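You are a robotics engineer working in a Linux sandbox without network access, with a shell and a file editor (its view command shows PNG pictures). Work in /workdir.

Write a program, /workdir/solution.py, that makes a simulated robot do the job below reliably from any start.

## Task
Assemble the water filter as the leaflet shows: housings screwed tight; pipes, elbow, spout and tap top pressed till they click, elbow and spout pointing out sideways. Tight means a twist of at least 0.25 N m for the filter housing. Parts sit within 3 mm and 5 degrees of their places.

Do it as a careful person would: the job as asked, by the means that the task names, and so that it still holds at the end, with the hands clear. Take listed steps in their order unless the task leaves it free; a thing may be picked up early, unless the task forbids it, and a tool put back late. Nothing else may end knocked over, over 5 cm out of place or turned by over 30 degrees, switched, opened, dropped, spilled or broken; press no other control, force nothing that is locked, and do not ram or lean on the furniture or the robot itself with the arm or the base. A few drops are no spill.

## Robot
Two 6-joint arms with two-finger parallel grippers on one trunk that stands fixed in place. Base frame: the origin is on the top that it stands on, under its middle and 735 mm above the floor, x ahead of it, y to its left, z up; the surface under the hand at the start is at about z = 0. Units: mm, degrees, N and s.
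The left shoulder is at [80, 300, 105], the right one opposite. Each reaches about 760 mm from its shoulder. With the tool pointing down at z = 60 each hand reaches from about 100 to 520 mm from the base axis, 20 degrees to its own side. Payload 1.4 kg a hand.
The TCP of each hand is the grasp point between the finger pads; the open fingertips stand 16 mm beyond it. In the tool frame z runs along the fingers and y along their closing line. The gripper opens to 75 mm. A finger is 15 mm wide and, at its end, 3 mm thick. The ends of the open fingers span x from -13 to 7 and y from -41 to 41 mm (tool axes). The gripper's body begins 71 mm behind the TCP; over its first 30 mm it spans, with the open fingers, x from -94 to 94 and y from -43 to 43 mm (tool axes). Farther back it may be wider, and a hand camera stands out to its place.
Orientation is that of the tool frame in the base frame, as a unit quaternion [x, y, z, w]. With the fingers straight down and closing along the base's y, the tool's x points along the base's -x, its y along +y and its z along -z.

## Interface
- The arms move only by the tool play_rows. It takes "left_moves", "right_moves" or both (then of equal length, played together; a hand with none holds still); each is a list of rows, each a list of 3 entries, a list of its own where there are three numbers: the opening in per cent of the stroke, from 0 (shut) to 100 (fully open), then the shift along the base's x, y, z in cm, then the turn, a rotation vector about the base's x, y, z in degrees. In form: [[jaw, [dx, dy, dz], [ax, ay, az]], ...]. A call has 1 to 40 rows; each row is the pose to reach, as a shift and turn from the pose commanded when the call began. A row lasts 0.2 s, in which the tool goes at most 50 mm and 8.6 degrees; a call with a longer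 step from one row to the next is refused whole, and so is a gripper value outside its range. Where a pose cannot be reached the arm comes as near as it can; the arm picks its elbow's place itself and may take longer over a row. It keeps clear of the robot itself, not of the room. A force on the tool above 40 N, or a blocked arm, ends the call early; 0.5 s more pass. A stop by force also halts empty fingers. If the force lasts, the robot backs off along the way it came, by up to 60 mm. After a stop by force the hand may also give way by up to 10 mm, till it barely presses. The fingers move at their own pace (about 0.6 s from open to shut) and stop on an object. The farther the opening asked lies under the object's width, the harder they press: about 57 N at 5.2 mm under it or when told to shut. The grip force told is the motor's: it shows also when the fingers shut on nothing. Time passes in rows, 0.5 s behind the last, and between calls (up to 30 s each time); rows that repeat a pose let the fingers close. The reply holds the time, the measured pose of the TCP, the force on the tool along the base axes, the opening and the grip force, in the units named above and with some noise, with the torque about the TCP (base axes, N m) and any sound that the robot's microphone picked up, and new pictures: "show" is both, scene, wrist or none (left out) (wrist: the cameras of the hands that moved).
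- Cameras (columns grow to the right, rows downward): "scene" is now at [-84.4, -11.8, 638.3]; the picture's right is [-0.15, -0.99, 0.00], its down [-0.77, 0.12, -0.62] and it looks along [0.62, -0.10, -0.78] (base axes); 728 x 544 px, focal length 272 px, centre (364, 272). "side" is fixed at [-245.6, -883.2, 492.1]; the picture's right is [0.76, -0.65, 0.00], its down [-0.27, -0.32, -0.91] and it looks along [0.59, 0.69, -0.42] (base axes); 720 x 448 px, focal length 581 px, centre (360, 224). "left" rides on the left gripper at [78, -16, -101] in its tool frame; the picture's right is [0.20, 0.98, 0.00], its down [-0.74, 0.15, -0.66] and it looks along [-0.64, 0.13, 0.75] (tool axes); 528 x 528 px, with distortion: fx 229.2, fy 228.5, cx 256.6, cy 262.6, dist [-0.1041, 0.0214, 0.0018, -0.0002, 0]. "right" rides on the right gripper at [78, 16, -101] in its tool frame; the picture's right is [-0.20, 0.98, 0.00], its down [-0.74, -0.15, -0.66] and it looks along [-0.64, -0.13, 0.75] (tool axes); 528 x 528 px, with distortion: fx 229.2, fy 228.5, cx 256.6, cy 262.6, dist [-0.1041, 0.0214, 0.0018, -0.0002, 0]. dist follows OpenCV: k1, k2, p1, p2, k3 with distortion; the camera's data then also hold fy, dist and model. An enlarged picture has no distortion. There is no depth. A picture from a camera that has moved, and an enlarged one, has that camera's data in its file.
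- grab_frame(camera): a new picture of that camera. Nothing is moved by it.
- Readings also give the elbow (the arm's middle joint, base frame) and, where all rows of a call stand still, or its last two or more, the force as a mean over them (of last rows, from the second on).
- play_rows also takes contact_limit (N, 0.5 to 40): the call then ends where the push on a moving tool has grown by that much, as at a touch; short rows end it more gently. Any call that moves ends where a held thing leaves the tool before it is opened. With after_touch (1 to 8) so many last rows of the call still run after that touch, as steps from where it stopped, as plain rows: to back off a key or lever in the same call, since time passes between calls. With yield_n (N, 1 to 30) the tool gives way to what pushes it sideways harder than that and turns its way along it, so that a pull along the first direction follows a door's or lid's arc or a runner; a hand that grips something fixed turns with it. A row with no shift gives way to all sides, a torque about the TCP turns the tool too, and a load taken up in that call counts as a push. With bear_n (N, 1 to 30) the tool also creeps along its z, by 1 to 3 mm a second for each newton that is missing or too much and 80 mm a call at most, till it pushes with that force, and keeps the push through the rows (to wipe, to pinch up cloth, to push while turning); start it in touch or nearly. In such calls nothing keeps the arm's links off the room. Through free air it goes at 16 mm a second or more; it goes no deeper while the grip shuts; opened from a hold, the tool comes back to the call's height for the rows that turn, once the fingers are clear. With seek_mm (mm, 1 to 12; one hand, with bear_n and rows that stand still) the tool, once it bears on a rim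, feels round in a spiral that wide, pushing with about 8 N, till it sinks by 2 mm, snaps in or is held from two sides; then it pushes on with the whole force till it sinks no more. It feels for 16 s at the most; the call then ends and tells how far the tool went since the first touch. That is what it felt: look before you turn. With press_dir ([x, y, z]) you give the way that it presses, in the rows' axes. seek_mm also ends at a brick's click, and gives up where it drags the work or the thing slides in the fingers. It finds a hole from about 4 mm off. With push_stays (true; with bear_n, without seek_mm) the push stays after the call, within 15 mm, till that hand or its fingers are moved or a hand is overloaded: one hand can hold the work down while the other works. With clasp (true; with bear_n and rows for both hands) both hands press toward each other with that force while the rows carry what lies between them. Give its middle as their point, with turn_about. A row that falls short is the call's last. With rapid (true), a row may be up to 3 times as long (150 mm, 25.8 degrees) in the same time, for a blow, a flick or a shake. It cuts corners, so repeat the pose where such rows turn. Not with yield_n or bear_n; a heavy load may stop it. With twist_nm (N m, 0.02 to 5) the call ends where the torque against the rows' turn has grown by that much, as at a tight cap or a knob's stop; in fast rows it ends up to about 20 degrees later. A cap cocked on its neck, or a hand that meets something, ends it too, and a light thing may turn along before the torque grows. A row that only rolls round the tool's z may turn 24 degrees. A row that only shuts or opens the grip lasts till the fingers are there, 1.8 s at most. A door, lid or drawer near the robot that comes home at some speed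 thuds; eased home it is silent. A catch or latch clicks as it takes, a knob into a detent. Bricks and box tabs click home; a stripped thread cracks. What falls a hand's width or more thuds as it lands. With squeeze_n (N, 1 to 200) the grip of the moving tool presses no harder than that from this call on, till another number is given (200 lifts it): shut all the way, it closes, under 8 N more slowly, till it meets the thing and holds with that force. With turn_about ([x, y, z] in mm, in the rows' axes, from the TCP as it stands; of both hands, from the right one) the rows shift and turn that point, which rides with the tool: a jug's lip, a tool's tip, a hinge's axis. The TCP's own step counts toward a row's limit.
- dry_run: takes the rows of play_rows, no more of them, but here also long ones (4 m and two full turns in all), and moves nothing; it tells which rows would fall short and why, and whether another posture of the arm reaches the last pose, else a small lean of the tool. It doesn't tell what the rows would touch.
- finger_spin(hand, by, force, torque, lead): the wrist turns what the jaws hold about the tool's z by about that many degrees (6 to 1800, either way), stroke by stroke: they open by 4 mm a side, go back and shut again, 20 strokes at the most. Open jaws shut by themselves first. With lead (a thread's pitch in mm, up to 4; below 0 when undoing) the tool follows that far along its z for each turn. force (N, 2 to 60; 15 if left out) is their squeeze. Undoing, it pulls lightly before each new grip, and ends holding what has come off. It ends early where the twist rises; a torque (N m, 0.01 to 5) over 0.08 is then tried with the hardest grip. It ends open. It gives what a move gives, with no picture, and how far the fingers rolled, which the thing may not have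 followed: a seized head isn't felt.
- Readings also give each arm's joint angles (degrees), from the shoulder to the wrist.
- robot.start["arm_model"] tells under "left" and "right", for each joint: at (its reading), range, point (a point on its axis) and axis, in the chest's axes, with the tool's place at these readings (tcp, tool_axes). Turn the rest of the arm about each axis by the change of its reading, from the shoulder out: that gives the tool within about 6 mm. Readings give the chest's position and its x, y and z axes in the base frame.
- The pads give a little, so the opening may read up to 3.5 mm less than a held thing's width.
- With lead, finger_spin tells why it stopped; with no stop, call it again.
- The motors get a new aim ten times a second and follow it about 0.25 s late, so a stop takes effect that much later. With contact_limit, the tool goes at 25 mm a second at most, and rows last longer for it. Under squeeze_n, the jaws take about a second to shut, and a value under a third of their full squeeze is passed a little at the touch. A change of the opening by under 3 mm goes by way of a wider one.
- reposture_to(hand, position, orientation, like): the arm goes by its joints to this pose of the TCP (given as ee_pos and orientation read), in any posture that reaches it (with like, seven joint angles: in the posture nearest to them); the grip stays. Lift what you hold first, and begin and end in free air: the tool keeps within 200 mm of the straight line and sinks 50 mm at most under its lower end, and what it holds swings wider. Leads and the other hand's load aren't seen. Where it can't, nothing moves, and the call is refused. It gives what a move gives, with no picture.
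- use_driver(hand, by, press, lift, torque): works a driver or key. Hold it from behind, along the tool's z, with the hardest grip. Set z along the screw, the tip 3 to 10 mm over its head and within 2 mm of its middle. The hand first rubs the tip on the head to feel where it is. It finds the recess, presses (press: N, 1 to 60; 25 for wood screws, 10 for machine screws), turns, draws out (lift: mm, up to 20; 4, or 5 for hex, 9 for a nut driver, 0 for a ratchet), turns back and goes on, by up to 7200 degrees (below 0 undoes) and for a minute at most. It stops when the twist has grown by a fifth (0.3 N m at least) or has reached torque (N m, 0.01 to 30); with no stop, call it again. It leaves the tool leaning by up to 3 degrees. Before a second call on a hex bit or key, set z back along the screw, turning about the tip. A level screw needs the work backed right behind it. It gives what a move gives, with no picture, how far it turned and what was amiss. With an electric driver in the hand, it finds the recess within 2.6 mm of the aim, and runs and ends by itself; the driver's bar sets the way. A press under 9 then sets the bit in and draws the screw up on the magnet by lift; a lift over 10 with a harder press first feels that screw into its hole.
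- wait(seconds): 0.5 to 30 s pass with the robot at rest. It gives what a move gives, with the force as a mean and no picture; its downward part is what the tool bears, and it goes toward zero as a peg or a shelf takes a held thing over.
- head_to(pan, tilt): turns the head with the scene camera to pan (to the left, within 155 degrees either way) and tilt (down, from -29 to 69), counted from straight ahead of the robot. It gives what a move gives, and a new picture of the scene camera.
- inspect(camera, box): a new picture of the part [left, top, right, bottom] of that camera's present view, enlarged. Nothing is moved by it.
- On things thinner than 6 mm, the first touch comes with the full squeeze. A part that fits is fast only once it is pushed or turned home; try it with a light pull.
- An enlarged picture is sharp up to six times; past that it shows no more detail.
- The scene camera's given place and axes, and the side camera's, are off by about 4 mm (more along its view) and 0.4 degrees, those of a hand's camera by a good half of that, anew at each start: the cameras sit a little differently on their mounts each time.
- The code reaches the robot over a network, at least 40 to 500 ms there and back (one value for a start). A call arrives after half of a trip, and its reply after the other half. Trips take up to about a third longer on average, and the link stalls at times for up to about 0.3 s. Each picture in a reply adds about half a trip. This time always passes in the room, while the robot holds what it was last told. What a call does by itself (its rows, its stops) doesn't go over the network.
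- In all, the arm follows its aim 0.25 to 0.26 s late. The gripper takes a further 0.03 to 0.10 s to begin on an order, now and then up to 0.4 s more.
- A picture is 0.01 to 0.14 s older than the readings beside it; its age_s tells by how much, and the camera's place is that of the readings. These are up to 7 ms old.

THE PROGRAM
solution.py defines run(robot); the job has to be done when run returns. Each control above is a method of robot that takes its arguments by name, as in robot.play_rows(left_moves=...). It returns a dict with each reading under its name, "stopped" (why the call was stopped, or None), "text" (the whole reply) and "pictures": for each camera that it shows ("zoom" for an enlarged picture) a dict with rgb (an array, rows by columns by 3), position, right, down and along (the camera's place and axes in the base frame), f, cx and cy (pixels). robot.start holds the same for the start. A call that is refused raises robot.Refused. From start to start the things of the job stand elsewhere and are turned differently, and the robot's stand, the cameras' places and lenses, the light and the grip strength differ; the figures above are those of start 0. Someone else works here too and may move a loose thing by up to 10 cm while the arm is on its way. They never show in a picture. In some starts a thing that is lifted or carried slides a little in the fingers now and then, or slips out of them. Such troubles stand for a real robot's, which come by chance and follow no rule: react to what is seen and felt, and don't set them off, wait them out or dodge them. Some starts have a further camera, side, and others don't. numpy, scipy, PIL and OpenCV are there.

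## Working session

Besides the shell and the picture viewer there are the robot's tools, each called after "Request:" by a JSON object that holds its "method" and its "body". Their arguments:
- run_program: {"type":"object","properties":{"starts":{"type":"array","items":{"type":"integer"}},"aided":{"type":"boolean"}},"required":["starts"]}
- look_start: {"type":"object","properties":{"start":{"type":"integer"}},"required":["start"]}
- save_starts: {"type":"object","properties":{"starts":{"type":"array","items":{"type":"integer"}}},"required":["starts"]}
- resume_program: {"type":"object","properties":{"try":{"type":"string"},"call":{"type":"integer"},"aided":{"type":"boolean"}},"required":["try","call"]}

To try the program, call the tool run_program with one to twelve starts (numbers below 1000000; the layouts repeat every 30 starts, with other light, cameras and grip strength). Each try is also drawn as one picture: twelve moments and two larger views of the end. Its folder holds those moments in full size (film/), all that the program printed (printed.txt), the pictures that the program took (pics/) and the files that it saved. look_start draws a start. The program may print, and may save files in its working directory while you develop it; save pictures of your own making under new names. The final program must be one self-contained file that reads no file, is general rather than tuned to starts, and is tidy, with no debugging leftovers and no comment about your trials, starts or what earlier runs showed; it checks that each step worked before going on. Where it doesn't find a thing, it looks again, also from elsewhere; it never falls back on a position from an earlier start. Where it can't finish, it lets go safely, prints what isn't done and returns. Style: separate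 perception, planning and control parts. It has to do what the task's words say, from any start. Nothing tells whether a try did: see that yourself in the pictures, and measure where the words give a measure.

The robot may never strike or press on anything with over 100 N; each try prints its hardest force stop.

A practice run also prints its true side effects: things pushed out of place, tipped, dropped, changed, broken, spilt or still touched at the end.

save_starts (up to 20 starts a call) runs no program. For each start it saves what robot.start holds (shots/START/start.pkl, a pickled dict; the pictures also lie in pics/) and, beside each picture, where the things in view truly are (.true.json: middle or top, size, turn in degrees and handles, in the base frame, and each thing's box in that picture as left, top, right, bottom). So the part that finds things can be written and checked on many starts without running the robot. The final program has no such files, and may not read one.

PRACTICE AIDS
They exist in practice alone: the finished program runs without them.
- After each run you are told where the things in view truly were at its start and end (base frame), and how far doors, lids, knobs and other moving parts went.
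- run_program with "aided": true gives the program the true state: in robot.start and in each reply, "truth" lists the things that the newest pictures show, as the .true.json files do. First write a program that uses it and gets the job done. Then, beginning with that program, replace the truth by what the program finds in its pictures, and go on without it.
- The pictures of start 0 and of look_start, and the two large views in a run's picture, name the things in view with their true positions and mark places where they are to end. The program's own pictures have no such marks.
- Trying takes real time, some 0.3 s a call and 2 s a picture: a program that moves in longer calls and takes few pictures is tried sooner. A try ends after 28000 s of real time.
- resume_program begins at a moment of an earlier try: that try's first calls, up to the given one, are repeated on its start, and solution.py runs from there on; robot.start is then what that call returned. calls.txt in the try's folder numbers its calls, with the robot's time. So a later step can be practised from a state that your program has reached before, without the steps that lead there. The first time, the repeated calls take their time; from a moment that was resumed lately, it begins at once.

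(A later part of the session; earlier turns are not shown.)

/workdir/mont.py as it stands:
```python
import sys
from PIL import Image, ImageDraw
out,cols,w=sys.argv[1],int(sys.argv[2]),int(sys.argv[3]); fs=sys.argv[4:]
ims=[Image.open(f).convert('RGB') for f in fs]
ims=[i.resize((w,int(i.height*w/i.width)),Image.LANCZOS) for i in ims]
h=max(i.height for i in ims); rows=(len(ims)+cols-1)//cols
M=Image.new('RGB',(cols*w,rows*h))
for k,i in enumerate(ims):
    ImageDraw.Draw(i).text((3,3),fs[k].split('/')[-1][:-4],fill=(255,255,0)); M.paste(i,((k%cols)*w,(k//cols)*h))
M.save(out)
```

```bash
cd /workdir && cat src/s40_finding.py
```

```text
from s30_vision import *  #DEV

# ======================================================================================
# PERCEPTION, HIGH LEVEL: the model of the table, and finding things in pictures.
# ======================================================================================

FAINT = 0.68


class Part:
    """One part: loose, held, or in a place on the base. T is its pose in the robot's frame.
    finished: nothing is left to do to it. wound: by how much it has been screwed on."""

    def __init__(self, kind, T, doubtful=False):
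        self.kind, self.T, self.doubtful, self.place, self.held = kind, T, doubtful, None, False
        self.finished, self.wound = False, 0.0

    @property
    def middle(self):
        return apply(self.T, self.kind.shape.middle)

    def solid(self):
        return self.kind.body.moved(self.T)

    def screen(self):
        return self.kind.shape.opaque.moved(self.T)


class World:
    """What is known of the things on the table.
    refuted: (kind, point) of sightings that a close look did not bear out. shunned: tool poses that gave trouble."""

    def __init__(self, board):
        self.board, self.base, self.parts = board, None, []
        self.refuted, self.shunned = [], []
        self.fixed = [TABLE_BLOCK] + KEEP_OUT + [solid.moved(board) for solid in BOARD_SOLIDS]
        self.floors = [TABLE_BLOCK, self.fixed[1 + len(ROBOT_SOLIDS)]]
        self.fittings = ROBOT_SOLIDS + [solid.moved(board) for solid in BOARD_SOLIDS[1:-2]]

    def set_base(self, T):
        self.base = T
        for part in self.parts:
            if part.place is not None:
                part.T = T @ part.place

    def standing(self, without=()):
        return [part for part in self.parts if not part.held and part not in without]

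    def loose(self, kind=None):
        return [part for part in self.standing() if part.place is None and kind in (None, part.kind)]

    def base_solids(self):
        return [] if self.base is None else [BASE_BLOCK.moved(self.base), BASE.rods.moved(self.base)]

    def obstacles(self, without=()):
        return Obstacles(self.fixed + self.base_solids() + [part.solid() for part in self.standing(without)])

    def screens(self, without=(), base=True):
        """The solids that can hide something."""
        solids = [part.screen() for part in self.standing(without)]
        return solids + self.fittings[-4:] + (self.base_solids() if base else [])

    def floor(self, points):
        """The height of the table or of the board under points."""
        low, high = BOARD_BLOCK.bounds()
        local = points[..., :2] - self.board[:2, 3]
        return BOARD_TOP * ((local > low[:2]) & (local < high[:2])).all(-1)

    def over_base(self, points):
        return (np.abs(apply(inverse(self.base), points)[..., :2]) < BASE_BLOCK.bounds()[1][:2]).all(-1)

    def on_table(self, points):
        local = points[..., :2] - self.board[:2, 3]
        return (points[..., 0] > 20.0) & (local[..., 0] < 370.0) & (np.abs(local[..., 1]) < TABLE_HALF_WIDTH)


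def from_above(view, height, low, high, step):
    """The colours of a level plane as a map (rows along x), and where on it each cell lies."""
    x, y = np.meshgrid(np.arange(low[0], high[0], step), np.arange(low[1], high[1], step), indexing="ij")
    cells = np.stack([x, y, np.full_like(x, height)], -1)
    return sample(view.colours(), view.project(cells)), cells


def rough_board(view):
    """The board is the tan rectangle on the grey table."""
    colours, cells = from_above(view, BOARD_TOP, (60, -1000), (700, 1000), 4.0)
    tan = np.log((colours[..., 0] + 5) / (colours[..., 2] + 5))
    tan = np.where(np.abs(tan) > 0.55, 0.0, tan).astype(np.float32)
    low, high = BOARD_BLOCK.bounds()
    rim, depth, width = 10, 70, round((high[1] - low[1]) / 4)
    pattern = np.full((rim + depth, width + 2 * rim), -1.0, np.float32)
    pattern[rim:, rim:-rim] = 0.0
    pattern[rim:, rim:-rim] = -pattern.sum() / (depth * width)
    match = cv2.filter2D(tan, -1, pattern, anchor=(0, 0))[:-rim - depth, :-width - 2 * rim]
    row, column = np.unravel_index(match.argmax(), match.shape)
    return pose(position=cells[row + rim, column + rim] - (low[0] + 2, low[1] + 2, 0))


def white_balance(view, board):
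    """The leaflet's paper tells the colour of the light."""
    across, up = np.meshgrid(np.linspace(-430, -30, 40), np.linspace(0.05, 0.6, 12))
    paper = np.stack([177 + 153 * up, across, 264 * up], -1).reshape(1, -1, 3)
    colours = sample(view.colours(), view.project(apply(board, paper[0]))[None])[0]
    white = np.median(colours[colours.sum(1) >= np.median(colours.sum(1))], 0)
    return np.clip(white / white[1], 0.85, 1.15)


def measure_board(views, rough):
    """Fits the board, which is level and square to the robot. Returns its pose and the correction of the camera."""
    seen, _ = fit_pose(rough, lambda T: [Outline(v, BOARD, T) for v in views], rough, information(12.0, 0.6),
                       widths=(14.0, 9.0, 6.0, 3.0, 1.5, 1.0))
    eye = pose(position=views[0].eye)
    board = eye @ pose(seen[:3, :3].T) @ inverse(eye) @ seen
    board[2, 3] = BOARD_TOP
    return board, board @ inverse(seen)


def quality(outlines, slack=1.5):
    """The share of outlines that lies on edges, and the evidence (mm of edge) that this gives."""
    found, length = sum(outline.tally(slack) for outline in outlines) + np.array([0.0, 1e-6])
    return found / length, found - 0.3 * length


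def base_guesses(view, world):
    """Likely poses of the base, a white slab with dark necks, in a view of the whole table."""
    step, size = 4.0, 101
    top = world.board[:3, 3] + (0, 0, BASE_HEIGHT)
    colours, cells = from_above(view, top[2], top[:2] - (400, 700), top[:2] + (370, 700), step)
    white = np.log(colours.min(-1) + 10) + np.log(0.6 + 0.4 * tint_likeness(colours, NEUTRAL))
    flat = cells.reshape(-1, 3)
    unseen = view.covered(world.fittings[:6]).astype(np.float32)
    unseen = (sample(unseen, view.project(cells)) > 0) | ~world.on_table(flat).reshape(white.shape)
    white = np.where(unseen, np.median(white[~unseen]), white).astype(np.float32)
    grid = np.stack(np.meshgrid(*[(np.arange(size) - size // 2) * step] * 2, indexing="ij"), -1)
    guesses = []
    for yaw in np.arange(0, 360, 5) * DEG:
        local = grid @ turn(2, yaw)[:2, :2]
        border = (np.abs(local) - (165, 70)).max(-1)
        necks = np.min([norm(local - xy) for xy in NECKS], 0) < 22
        light, dark = (border < -3) & ~necks, (border > 8) & (border < 28)
        pattern = light / light.sum() - 0.6 * dark / dark.sum() - 0.4 * necks / necks.sum()
        match = cv2.filter2D(white, -1, pattern.astype(np.float32), borderType=cv2.BORDER_REPLICATE)
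        guesses.append((match.max(), pose(position=flat[match.argmax()]) @ turn(2, yaw)))
    guesses.sort(key=lambda guess: -guess[0])
    chosen = []
    for _, T in guesses:
        if all(norm(difference(T, C) * (1, 1, 1, 150, 150, 150)) > 35 for C in chosen):
            chosen.append(T)
    return chosen[:4] + [chosen[0] @ turn(2, math.pi)]


def fit_base(views, world, T, firmness, widths):
    screens = world.screens(base=False)
    outlines_at = lambda T: [Outline(view, BASE, T, screens) for view in views]
    T, gained = fit_pose(T, outlines_at, T, firmness, widths)
    return T, gained, quality(outlines_at(T))


def find_base(wide, views, world):
    """The pose of the base, or None."""
    firmness, halves = information((15.0, 15.0, 2.0), (1.2, 1.2, 5.0)), [view.halved() for view in views]
    fits = [fit_base(halves, world, T, firmness, (8.0, 5.0, 3.0, 1.5)) for T in base_guesses(wide, world)]
    T, _, (share, _) = fit_base(views, world, max(fits, key=lambda fit: fit[2][1])[0], firmness, (3.0, 1.5, 1.0))
    return T if share > 0.4 else None


@functools.lru_cache(maxsize=None)
def attitudes(kind):
    """The ways in which a loose part may be turned about its middle, closely enough for a search:
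    the number of the rest or lean, the rotation, and the height of the middle."""
    shape, chosen = search_shape(kind), []
    count = 4 * int(np.clip(round(shape.reach / 6), 3, 15))
    for group, rest in enumerate(kind.rests[:1] if kind is SPOUT else kind.rests + kind.leans):
        for T in turn(2, np.arange(count) * 2 * math.pi / count) @ rest @ pose(position=-shape.middle):
            if all(kind.apart(T, C)[1] > 1.2 * math.pi / count for g, C, _ in chosen if g == group):
                chosen.append((group, T, -apply(T, shape.skin)[:, 2].min()))
    return chosen


def search_shape(kind):
    return SPOUT_STEM if kind is SPOUT else kind.shape


def search_maps(view, kind, known):
    """The view's edges as far as they could be those of the part."""
    maps = view.edge_maps(2)
    if kind.colour in (RED, GREEN, BLUE, ORANGE):
        width = 2 * round((9.0 if kind is PIPE else 1.0) / view.table_scale()) + 5
        likeness = np.where(known, 0.0, view.tint(kind.colour)).astype(np.float32)
        maps = (maps * (0.2 + 0.8 * cv2.dilate(likeness, np.ones((width, width), np.uint8)))).astype(np.uint8)
    return np.where(known, np.uint8(70), maps)


def standing_at(view, world, attitude, pixel):
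    """The pose of a part that has its middle at a pixel and stands on the base, the board or the table."""
    _, T, height = attitude
    high = view.on_plane(pixel, height + world.base[2, 3])[0]
    if world.over_base(high):
        return lifted(T, high)
    return lifted(T, view.on_plane(pixel, height + world.floor(view.on_plane(pixel, height + BOARD_TOP)[0]))[0])


def likely_spots(view, kind, world, known, region, count):
    """Where the part's outline fits the view's edges best: scores and points. known and region are masks."""
    shape, maps = search_shape(kind), search_maps(view, kind, known)
    width = max(3, round(min(shape.reach, 32.0) / view.table_scale()))
    density = lambda mask: cv2.blur((mask & ~known).astype(np.float32), (2 * width + 1,) * 2)
    if kind.colour in (RED, GREEN, BLUE, ORANGE):
        region = region & (density(view.tint(kind.colour) > 0.5) > 0.03)
    else:
        region = region & (density(maps.max(0) > 110) > 0.1) & (density(view.tint(kind.colour) > 0.5) > 0.2)
    stride = 2 if shape.reach < 40 else 3
    pixels = np.argwhere(region[::stride, ::stride])[:, ::-1] * stride
    cells = (pixels // 122) @ (1, 100)
    scores, choices, ways = np.zeros(len(pixels)), np.zeros(len(pixels), int), attitudes(kind)
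    for name in np.unique(cells):
        members = np.nonzero(cells == name)[0]
        centre = pixels[members].mean(0).round()
        for k, way in enumerate(ways):
            outline = Outline(view, shape, standing_at(view, world, way, centre), None, max(3.5, shape.reach / 10))
            found = outline.search(pixels[members] - centre, maps)
            choices[members[found > scores[members]]] = k
            scores[members] = np.maximum(scores[members], found)
    spots = []
    while len(spots) < count and len(scores) and scores.max() > 0.3:
        k = scores.argmax()
        spots.append((scores[k], apply(standing_at(view, world, ways[choices[k]], pixels[k]), shape.middle)))
        scores[norm(pixels - pixels[k]) < 0.5 * width + 2] = 0.0
    return spots


def come_to_rest(kind, T, eye, ground):
    """The part moved along the line of sight to the lowest place where it is clear of the ground."""
    skin = apply(T, kind.shape.skin)
    skin = skin[np.argsort(skin[:, 2])[:300]] if kind is not SPOUT else skin[::3]
    ray = eye - skin.mean(0)
    ray = ray / max(ray[2], 0.2 * norm(ray))
    rises = -skin[:, 2].min() / ray[2] + np.arange(0.0, 62.0, 2.0)
    for lot in (rises[:12], rises[12:]):
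        gaps = ground.gaps(skin + lot[:, None, None] * ray, far=2.0).min(1)
        if gaps.max() > -1.2:
            k = np.argmax(gaps > -1.2)
            return lifted(T, ray * (lot[k] - gaps[k]))
    return lifted(T, ray * (rises[0] + BOARD_TOP))


def best_views(views, point, reach, count):
    """The views that have a point farthest inside them."""
    room = [min(view.project(point).min(), (view.size - view.project(point)).min()) * view.pixel_size(point)
            - 200.0 * view.hidden(point[None])[0] for view in views]
    return [views[k] for k in np.argsort(room)[::-1][:count] if room[k] > -0.5 * reach - 200.0]


def fit_resting(view, kind, T, ground, screens, tilt, widths=((3.0, 2.0), (1.5, 1.0)), shape=None):
    """Fits a part that rests on the ground, tilting it by about so many degrees: its pose and its quality."""
    shape = shape or kind.shape
    centred = pose(position=shape.middle)
    outlines_at = lambda M: [Outline(view, shape, M @ inverse(centred), screens)]
    expected = T
    for stage in widths:
        M = come_to_rest(kind, T, view.eye, ground) @ centred
        firmness = information((8.0, 8.0, 1.5), 1.0, frame_along(view.eye - M[:3, 3]))
        firmness[3:, 3:] = information(1.0, (tilt, tilt, 15.0))[3:, 3:]
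        T = fit_pose(M, outlines_at, pose(expected[:3, :3], M[:3, 3]), firmness, stage)[0] @ inverse(centred)
    outlines = outlines_at(T @ centred)
    share, evidence = quality(outlines)
    sunk = ground.gaps(apply(T, kind.hull)).min()
    doubt = min(1.0, outlines[0].share / 0.3) * ramp(sunk, -8.0, -4.0)
    return T, share * doubt, min(evidence, evidence * doubt)


def level_if_it_fits(view, kind, fit, ground, screens):
    """A fit in which the part lies flat, unless the one given is clearly better."""
    if fit[0] is None or kind.apart(kind.levelled(fit[0]), fit[0])[1] > 22 * DEG:
        return fit
    T, share, evidence = fit_resting(view, kind, kind.levelled(fit[0]), ground, screens, 0.3)
    return (T, max(share, fit[1]), max(evidence, fit[2])) if share > 0.9 * fit[1] else fit


def turn_spout(view, T, ground, screens):
    """With its stem found, tries the spout's hook all the way round."""
    maps, tried = view.edge_maps(3), []
    shifts = np.array(list(itertools.product(range(-6, 7, 2), repeat=2)))
    for roll in np.arange(0, 360, 12) * DEG:
        rolled = T @ turn(2, roll)
        for pitch in {0.0, math.asin(np.clip(-rolled[2, 0] * 0.42 - rolled[2, 2], 0.0, 1.0))}:
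            C = nudged(rolled, np.r_[0, 0, 0, pitch * unit(np.cross(rolled[:3, 2], EZ))])
            tried.append((Outline(view, SPOUT.shape, C, screens).search(shifts, maps).max(), C))
    tried.sort(key=lambda entry: -entry[0])
    return max((fit_resting(view, SPOUT, C, ground, screens, 8.0, ((6.0, 3.0), (2.0, 1.2))) for _, C in tried[:4]),
               key=lambda fit: fit[2])


def coarsened(view, scale):
    """The view halved until a pixel on the table is about so many millimetres wide."""
    while view.table_scale() < scale:
        view = view.halved()
    return view


class Finder:
    """Looks for parts in a set of views, and on top of the base only if told to."""

    def __init__(self, views, world, on_base=False):
        self.views, self.world, self.on_base = views, world, bool(on_base)
        self.small = [coarsened(view, 0.9) for view in views]

    def spots(self, kind, count, known, near):
        found = []
        for view in self.small:
            grid = np.stack(np.meshgrid(*(np.arange(0, n, 4) for n in view.size)), -1)
            region = self.world.on_table(view.on_plane(grid, 25.0))
            if near is not None:
                region &= norm(np.cross(view.rays(grid), near[0] - view.eye)) < near[1]
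            region = np.kron(region.reshape(grid.shape[:2]), np.ones((4, 4), bool))[:view.size[1], :view.size[0]]
            if region.any():
                found += likely_spots(view, kind, self.world, view.covered(known + view.screens, 1), region, count)
        chosen = []
        for _, point in sorted(found, key=lambda spot: -spot[0]):
            if all(norm(np.cross(unit(point - self.views[0].eye), point - c)) > 9.0 for c in chosen):
                chosen.append(point)
        return chosen[:count]

    def identify(self, kind, point, ground, screens, known):
        """The best fit of a part round a point: pose, share of its outline seen, evidence."""
        shape = search_shape(kind)
        fits = [(None, 0.0, -1e9)]
        for view in best_views(self.views, point, shape.reach, 1):
            maps = view.made(("search", kind.name, len(known)), lambda: search_maps(view, kind, view.covered(known, 0)))
            span = np.arange(-5, 6) * max(1, round(1.3 / view.pixel_size(point)))
            shifts, centre, best = np.array(list(itertools.product(span, span))), view.project(point), {}
            for way in attitudes(kind):
                outline = Outline(view, shape, standing_at(view, self.world, way, centre), None, max(4.0, shape.reach / 7))
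                found = outline.search(shifts, maps)
                best.setdefault(way[0], []).append((found.max(), centre + shifts[found.argmax()], way))
            ranked = [sorted(group, key=lambda entry: -entry[0]) for group in best.values()]
            tried = sorted((entry for group in ranked for entry in group[:2]), key=lambda entry: -entry[0])
            for score, pixel, way in tried[:4] + [entry for entry in tried[4:] if entry[2][0] == 0][:1]:
                if score > 0.7 * tried[0][0]:
                    T, stable = standing_at(view, self.world, way, pixel), way[0] < len(kind.rests)
                    T, share, evidence = fit_resting(view, kind, T, ground, screens, 4.0 if stable else 12.0, shape=shape)
                    fits.append((T, share, evidence - (0.0 if stable else 4.0 + 0.08 * abs(evidence))))
            fit = max(fits, key=lambda fit: fit[2])
            if kind is SPOUT and fit[1] > 0.25:
                fit = turn_spout(view, fit[0], ground, screens)
            return level_if_it_fits(view, kind, fit, ground, screens) if fit[1] > 0.25 else fit
        return fits[0]

    def candidates(self, kind, count, near=None, without=()):
        """Fits of a part, best first. near: (point, radius) narrows the search."""
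        world = self.world
        known = world.fittings + world.base_solids()[self.on_base:] + [part.screen() for part in world.standing(without)]
        rims = [BOARD_RIM.moved(world.board)] if kind.colour not in (RED, GREEN, BLUE, ORANGE) else []
        ground, screens = world.obstacles(without), world.screens(without)
        fits = [self.identify(kind, point, ground, screens, known) for point in self.spots(kind, count, known + rims, near)]
        for view in self.views:
            view.release("search")
        return sorted((fit for fit in fits if fit[1] > FAINT * kind.sure), key=lambda fit: -fit[2])

    def add(self, kind, wanted, least, near=None):
        """Enters up to so many further parts of a kind into the world."""
        for T, share, _ in self.candidates(kind, 3 + 3 * wanted, near):
            part = Part(kind, T, doubtful=share < kind.sure)
            refuted = sum(k is kind and norm(point - part.middle) < 15.0 for k, point in self.world.refuted) > (not part.doubtful)
            if wanted and share > least and not refuted and not any(coincide(part, known) for known in self.world.standing()):
                part.share = share  #DEV
                self.world.parts.append(part)
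                wanted -= 1

    def add_missing(self, near=None):
        """Clear sightings go first, so that a poor match of one kind cannot take the place of another."""
        for strictness in (1.0, FAINT):
            for kind, wanted in missing_parts(self.world).items():
                self.add(kind, wanted, kind.sure * strictness, near)


def coincide(part, known):
    """Whether a part would take up the room of another."""
    if part.kind is known.kind and norm(part.middle - known.middle) < 0.7 * min(part.kind.shape.reach, 40.0):
        return True
    return (known.solid().distance(apply(part.T, part.kind.hull)) < -0.5).mean() > 0.12


def missing_parts(world):
    """How many parts of each kind are not accounted for, the most telling kinds first."""
    counts = {kind: sum(k is kind for k, _ in STEPS) - sum(part.kind is kind for part in world.parts)
              for kind in (HOUSING, RESIN, RING, ELBOW, PIPE, TAP, SEDIMENT, CARBON, SPOUT, TRIM, GUIDE)}
    return {kind: count for kind, count in counts.items() if count > 0}
```

```bash
cd /workdir && for s in 1 2 0 9; do echo == $s; grep -E "STEP|entered|push 4" runs/014_start$s/log.txt | awk '/STEP/{printf "\n%s %s:",$2,$3; n=0; next} n++<7{gsub(/read.*/,""); gsub(/ of .*/,""); gsub(/  entered /,"E"); gsub(/  push 4.00 /,"p"); printf " %s",$0}' | awk 'NF>2' | cut -c1-190; done; sed -n '1,135p' src/s50_calibration.py
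```

```text
== 1
0 seal: E[0.31 0.15 12.4]
1 seal: E[1.71 -0.48 17.7] p[1.17 -0.38 17.7]  E[-0.30 0.37 9.81]
2 seal: E[-0.48 -0.15 13.7]
3 white: E[0.12 0.09 20.0]
4 black: E[0.84 0.54 19.8]
5 orange: E[-0.35 1.65 18.9]
6 top: E[0.77 0.53 7.39] p[1.74 0.17 7.77]  E[1.14 -0.29 7.28] p[1.22 -0.13 7.43]  E[1.67 0.09 7.88] p[1.53 0.48 7.46]  E[0.63 1.02 6.98]
7 top: E[0.45 1.37 6.47] E[0.87 0.38 7.54] p[-0.72 0.95 7.35]  E[-0.17 1.50 7.32] p[-0.36 1.50 7.50]  E[-0.37 1.06 7.69] p[-1.47 1.19 7.88] 
== 2
0 seal: E[0.96 -0.19 10.3]
1 seal: E[-0.40 -0.15 12.8]
2 seal: E[0.12 1.75 18.0] p[-1.92 0.73 13.6] 
3 white: E[-0.21 -0.14 19.1]
4 black: E[-0.21 1.30 21.2]
5 orange: E[1.33 1.91 26.0] p[0.58 1.87 24.3]  E[1.59 2.18 25.5] p[2.14 1.36 24.8]  E[-0.96 2.61 25.9] p[-0.23 1.94 25.2]  E[-0.35 1.26 25.7]
6 top: E[0.06 0.14 6.66] E[0.16 1.31 5.73]
7 top: E[0.02 -0.33 7.77] p[-1.14 -0.87 6.67]  E[-0.50 0.41 7.50] p[-0.64 0.91 6.71]  E[0.12 0.20 6.97] E[0.57 0.71 7.06] p[0.12 0.78 6.38] 
== 0
0 seal: E[-0.29 0.35 14.0]
1 seal: E[0.09 -1.37 17.9] p[0.47 -1.38 17.6]  E[0.56 0.22 13.3]
2 seal: E[0.40 -0.07 13.3]
3 white: E[-0.85 -0.20 21.8] p[0.21 -1.71 16.3] 
4 black: E[-0.64 0.17 21.1]
5 orange: E[0.94 3.08 23.7] E[0.50 3.27 23.3] E[0.43 3.59 20.2]
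6 top: E[0.24 0.76 4.58]
7 top: E[-0.45 0.46 9.67] p[-1.15 -0.96 9.34]  E[-0.41 0.39 9.59] p[-1.33 -1.63 9.44]  E[-0.44 -0.26 9.24] p[0.52 -1.06 8.76]  E[0.86 2.27 9.12]
== 9
0 seal: E[-0.09 -0.15 13.5]
1 seal: E[1.48 0.76 16.3] p[1.87 -1.47 7.13] 
2 seal: E[1.64 -0.64 18.5] p[1.53 -0.55 18.0]  E[-0.38 -0.46 14.9] p[-0.60 -1.24 7.24] 
3 white: E[-0.32 0.75 20.4]
4 black: E[0.02 -0.28 20.9]
5 orange: E[-0.62 0.02 20.4]
6 top: E[1.65 0.86 5.42]
7 top: E[0.03 -0.73 6.86]
8 top: E[0.83 -0.46 6.08]
9 housing: E[0.51 0.31 11.1] p[-0.17 1.22 9.30] 
10 housing: E[0.52 0.40 9.50]
11 housing: E[0.80 0.58 10.3]
12 link: E[1.16 0.31 6.68]
13 link: E[-0.84 1.51 7.58]
14 elbow: E[0.75 -0.29 5.63] E[-1.10 -0.92 6.24] E[1.26 -0.89 8.97] p[-1.23 2.35 -2.89]  E[0.84 0.33 7.07] E[0.34 -0.65 10.4] p[-1.76 2.23 6.29] 
15 trim: E[2.33 1.07 14.1] p[2.63 0.90 13.7]  E[2.05 -0.41 14.3] p[2.08 -0.36 14.1]  E[1.46 0.32 14.1] p[2.97 -0.40 13.8]  E[1.75 1.46 14.3]
16 spout: E[0.93 -0.89 12.6] p[0.80 -1.41 9.07] 
17 tap: E[0.15 0.01 10.9]
from s40_finding import *  #DEV

# ======================================================================================
# PERCEPTION, CALIBRATION: where the hands truly are, learnt from what their cameras see.
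# ======================================================================================

# For each arm, means and standard deviations in degrees and millimetres, six of each:
# zero offsets, flex per N m, play, gear errors, local errors, the arm's footing, the camera's mount.
ARM_ERRORS = np.array([
    [(0, 0.55, 0.3, 0, 0, 0), (1.1,) * 6],
    [(0, 0.02, 0.14, 0.15, 0.14, 0), (0.001, 0.08, 0.1, 0.2, 0.2, 0.001)],
    [(-0.25, -0.04, 0, 0, 0, -0.14), (0.07,) * 6],
    [(0, 0, 0, 0, -0.3, 0), (0.3,) * 6],
    [(0,) * 6, (0.1, 0.1, 0.12, 0.15, 0.15, 0.15)],
    [(0, 0, 0, 0, -0.6, 0), (7, 7, 2.5, 0.6, 0.8, 0.3)],
    [(0,) * 6, (2, 2, 2, 0.25, 0.25, 0.25)]], float)
IN_RADIANS = np.array([1.0, 1.0, 1.0, DEG, DEG, DEG])
MIDDLE_POSTURE = np.array([0.0, 0.0, 1.6, 1.0, 0.0, 0.0])
USUAL_TORQUES = np.array([0.0, 4.7, 5.6, 0.0, 0.0, 0.0])
CAMERA_AT = {hand: np.array([78.2, side, -100.3]) for hand, side in CAMERA_SIDE.items()}


def small_moves(steps, about):
    """Poses from rows of shifts (mm) and turns (degrees) about a point."""
    moves = pose(Rotation.from_rotvec(steps[..., 3:] * DEG).as_matrix(), steps[..., :3] + about)
    return moves @ pose(position=-about)


def spread(shift_mm, turn_deg):
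    """The covariance of a pose step."""
    return np.linalg.inv(information(shift_mm, turn_deg))


class Calibration:
    """A Kalman filter over the errors of both arms and the pose of the base.
    A posture is (joint readings, by how many degrees the motors' aims lead them)."""

    def __init__(self):
        count = ARM_ERRORS[:, 0].size
        self.slots = {hand: np.arange(count) + k * count for k, hand in enumerate(HANDS)}
        self.base_slots = np.arange(6) + 2 * count
        self.state = np.r_[np.tile(ARM_ERRORS[:, 0].ravel(), 2), np.zeros(6)]
        self.covariance = np.diag(np.r_[np.tile(ARM_ERRORS[:, 1].ravel(), 2), np.zeros(6)] ** 2)
        self.seen_from = {hand: np.zeros(6) for hand in HANDS}

    def errors(self, hand):
        return self.state[self.slots[hand]].reshape(-1, 6)

    def local_share(self, hand, q):
        """How much of the error last seen still holds in another posture."""
        return math.exp(-norm(q - self.seen_from[hand]) / 0.6)

    def joint_errors(self, hand, posture, errors):
        q, lead = posture
        causes = np.array([np.ones(6), gravity_torques(hand, q) - USUAL_TORQUES, np.clip(lead, -1.0, 1.0),
                           np.sin(q - MIDDLE_POSTURE), np.full(6, self.local_share(hand, q))])
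        return DEG * np.sum(errors[..., :5, :] * causes, -2)

    def footing(self, hand):
        return small_moves(self.errors(hand)[5], ARM_FOOT[hand])

    def mount(self, hand):
        """The frame that the camera is truly fixed in, relative to the tool."""
        return small_moves(self.errors(hand)[6], CAMERA_AT[hand])

    def tool(self, hand, posture):
        return self.footing(hand) @ forward(hand, posture[0] + self.joint_errors(hand, posture, self.errors(hand)))

    def joints_for(self, hand, T, lead=np.zeros(6)):
        """The readings at which the tool truly has a pose."""
        q = true = solve_joints(hand, inverse(self.footing(hand)) @ T)[0]
        for _ in range(3):
            q = true - self.joint_errors(hand, (q, lead), self.errors(hand))
        return q

    def kinematics(self, hand):
        return Kinematics(hand, self.footing(hand), DEG * self.errors(hand)[0])

    def place_view(self, view, hand, posture):
        view.T = self.tool(hand, posture) @ self.mount(hand) @ inverse(forward(hand, posture[0])) @ view.told

    def sensitivity(self, hand, posture, point):
        """How a thing at a point seems to shift and turn for each of the filter's unknowns."""
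        count, h = len(self.slots[hand]), 1e-3
        errors = self.errors(hand) + h * np.r_[np.zeros((1, count)), np.eye(count)].reshape(count + 1, -1, 6)
        frames = (small_moves(errors[:, 5], ARM_FOOT[hand]) @ forward(hand, posture[0] + self.joint_errors(hand, posture, errors))
                  @ small_moves(errors[:, 6], CAMERA_AT[hand]))
        moves = frames[0] @ inverse(frames[1:])
        slopes = np.zeros((6, len(self.state)))
        slopes[:, self.slots[hand]] = np.c_[apply(moves, point) - point, log_rotation(moves[:, :3, :3])].T / h
        return slopes

    def move_on(self, hand, q):
        """Lets the local errors fade on the way to a new posture."""
        share, slots = self.local_share(hand, q), self.slots[hand][24:30]
        self.state[slots] *= share
        self.covariance[slots] *= share
        self.covariance[:, slots] *= share
        self.covariance[slots, slots] += (1 - share ** 2) * ARM_ERRORS[4, 1] ** 2
        self.seen_from[hand] = q

    def loosen_base(self, shift_mm, turn_deg):
        self.covariance[np.ix_(self.base_slots, self.base_slots)] += spread(shift_mm, turn_deg)

    def expect(self, hand, posture, point, own_spread=None):
        """Before a fit: the sensitivity, and how firmly the thing is expected where it is thought to be.
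        Without a spread of its own, the thing is the base."""
        slopes = self.sensitivity(hand, posture, point)
        if own_spread is None:
            slopes[:, self.base_slots], own_spread = np.eye(6), 0.0
        return slopes, np.linalg.inv(slopes @ self.covariance @ slopes.T + own_spread + spread(0.15, 0.04))

    def learn(self, slopes, firmness, surprise, gained):
        """After a fit: takes in by how much it moved the thing. Returns the step of the base."""
        gain = self.covariance @ slopes.T @ firmness
        self.state += gain @ surprise
        self.covariance -= gain @ (np.linalg.inv(firmness) - np.linalg.inv(firmness + gained)) @ gain.T
        step = self.state[self.base_slots].copy()
        self.state[self.base_slots] = 0.0
        return step


class Kinematics:
    """One arm with its lasting errors, good for many poses at once."""

    def __init__(self, hand, footing, offsets):
        self.hand, self.footing, self.offsets = hand, footing, offsets

    def solve(self, T):
        return solve_joints(self.hand, inverse(self.footing) @ T, self.offsets)

    def frames(self, q):
        return [self.footing @ frame for frame in link_frames(self.hand, q + self.offsets)]

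    def tool(self, q):
```

```bash
cd /workdir && sed -n '/call 277 t/,$p' runs/014_start0/log.txt | grep -vE "glide" | cut -c1-130 | head -16; python3 mont.py v/m.png 4 380 runs/014_start0/dbg/{125,126,127,129,130,132,133,136}.jpg
```

```text
  leg left 4.44 final tilt 37 > 38 w 32.00 at [228.7 384.4 11.4] [call 277 t 495 cpu 56 mem 375]
   look prior 0.80 77.77 ((0.81 79.10))
   tilt 0.70 0.05
   sight 0.72 chi 0 [-0.23 -1.09 0.37] [-0.22 -0.04 0.40] #125
   part moved [0.17 4.88 0.60] 0.24
   gripped 30.70 of 32.00
   held 0.62 [-0.39 0.43 -0.62] [1.08 -0.10 -0.50] #126
  onward 2.63 final
   held 0.71 [-0.79 -0.02 0.45] [-0.02 0.06 -0.00] #127
   sight 0.70 chi 2 [-0.50 -1.03 0.07] [-0.00 -0.15 -0.25] #128
   support 0.82 [0.54 0.14 89.8] #129
  at [0.84 0.18 28.0]
   held 0.67 [0.24 0.18 0.11] [-0.07 0.00 -0.16] #130
   sight 0.75 chi 2 [0.10 0.40 -1.07] [0.21 0.01 0.11] #131
   support 0.81 [0.54 -0.11 90.0] #132
  at [1.45 2.19 10.7]
```

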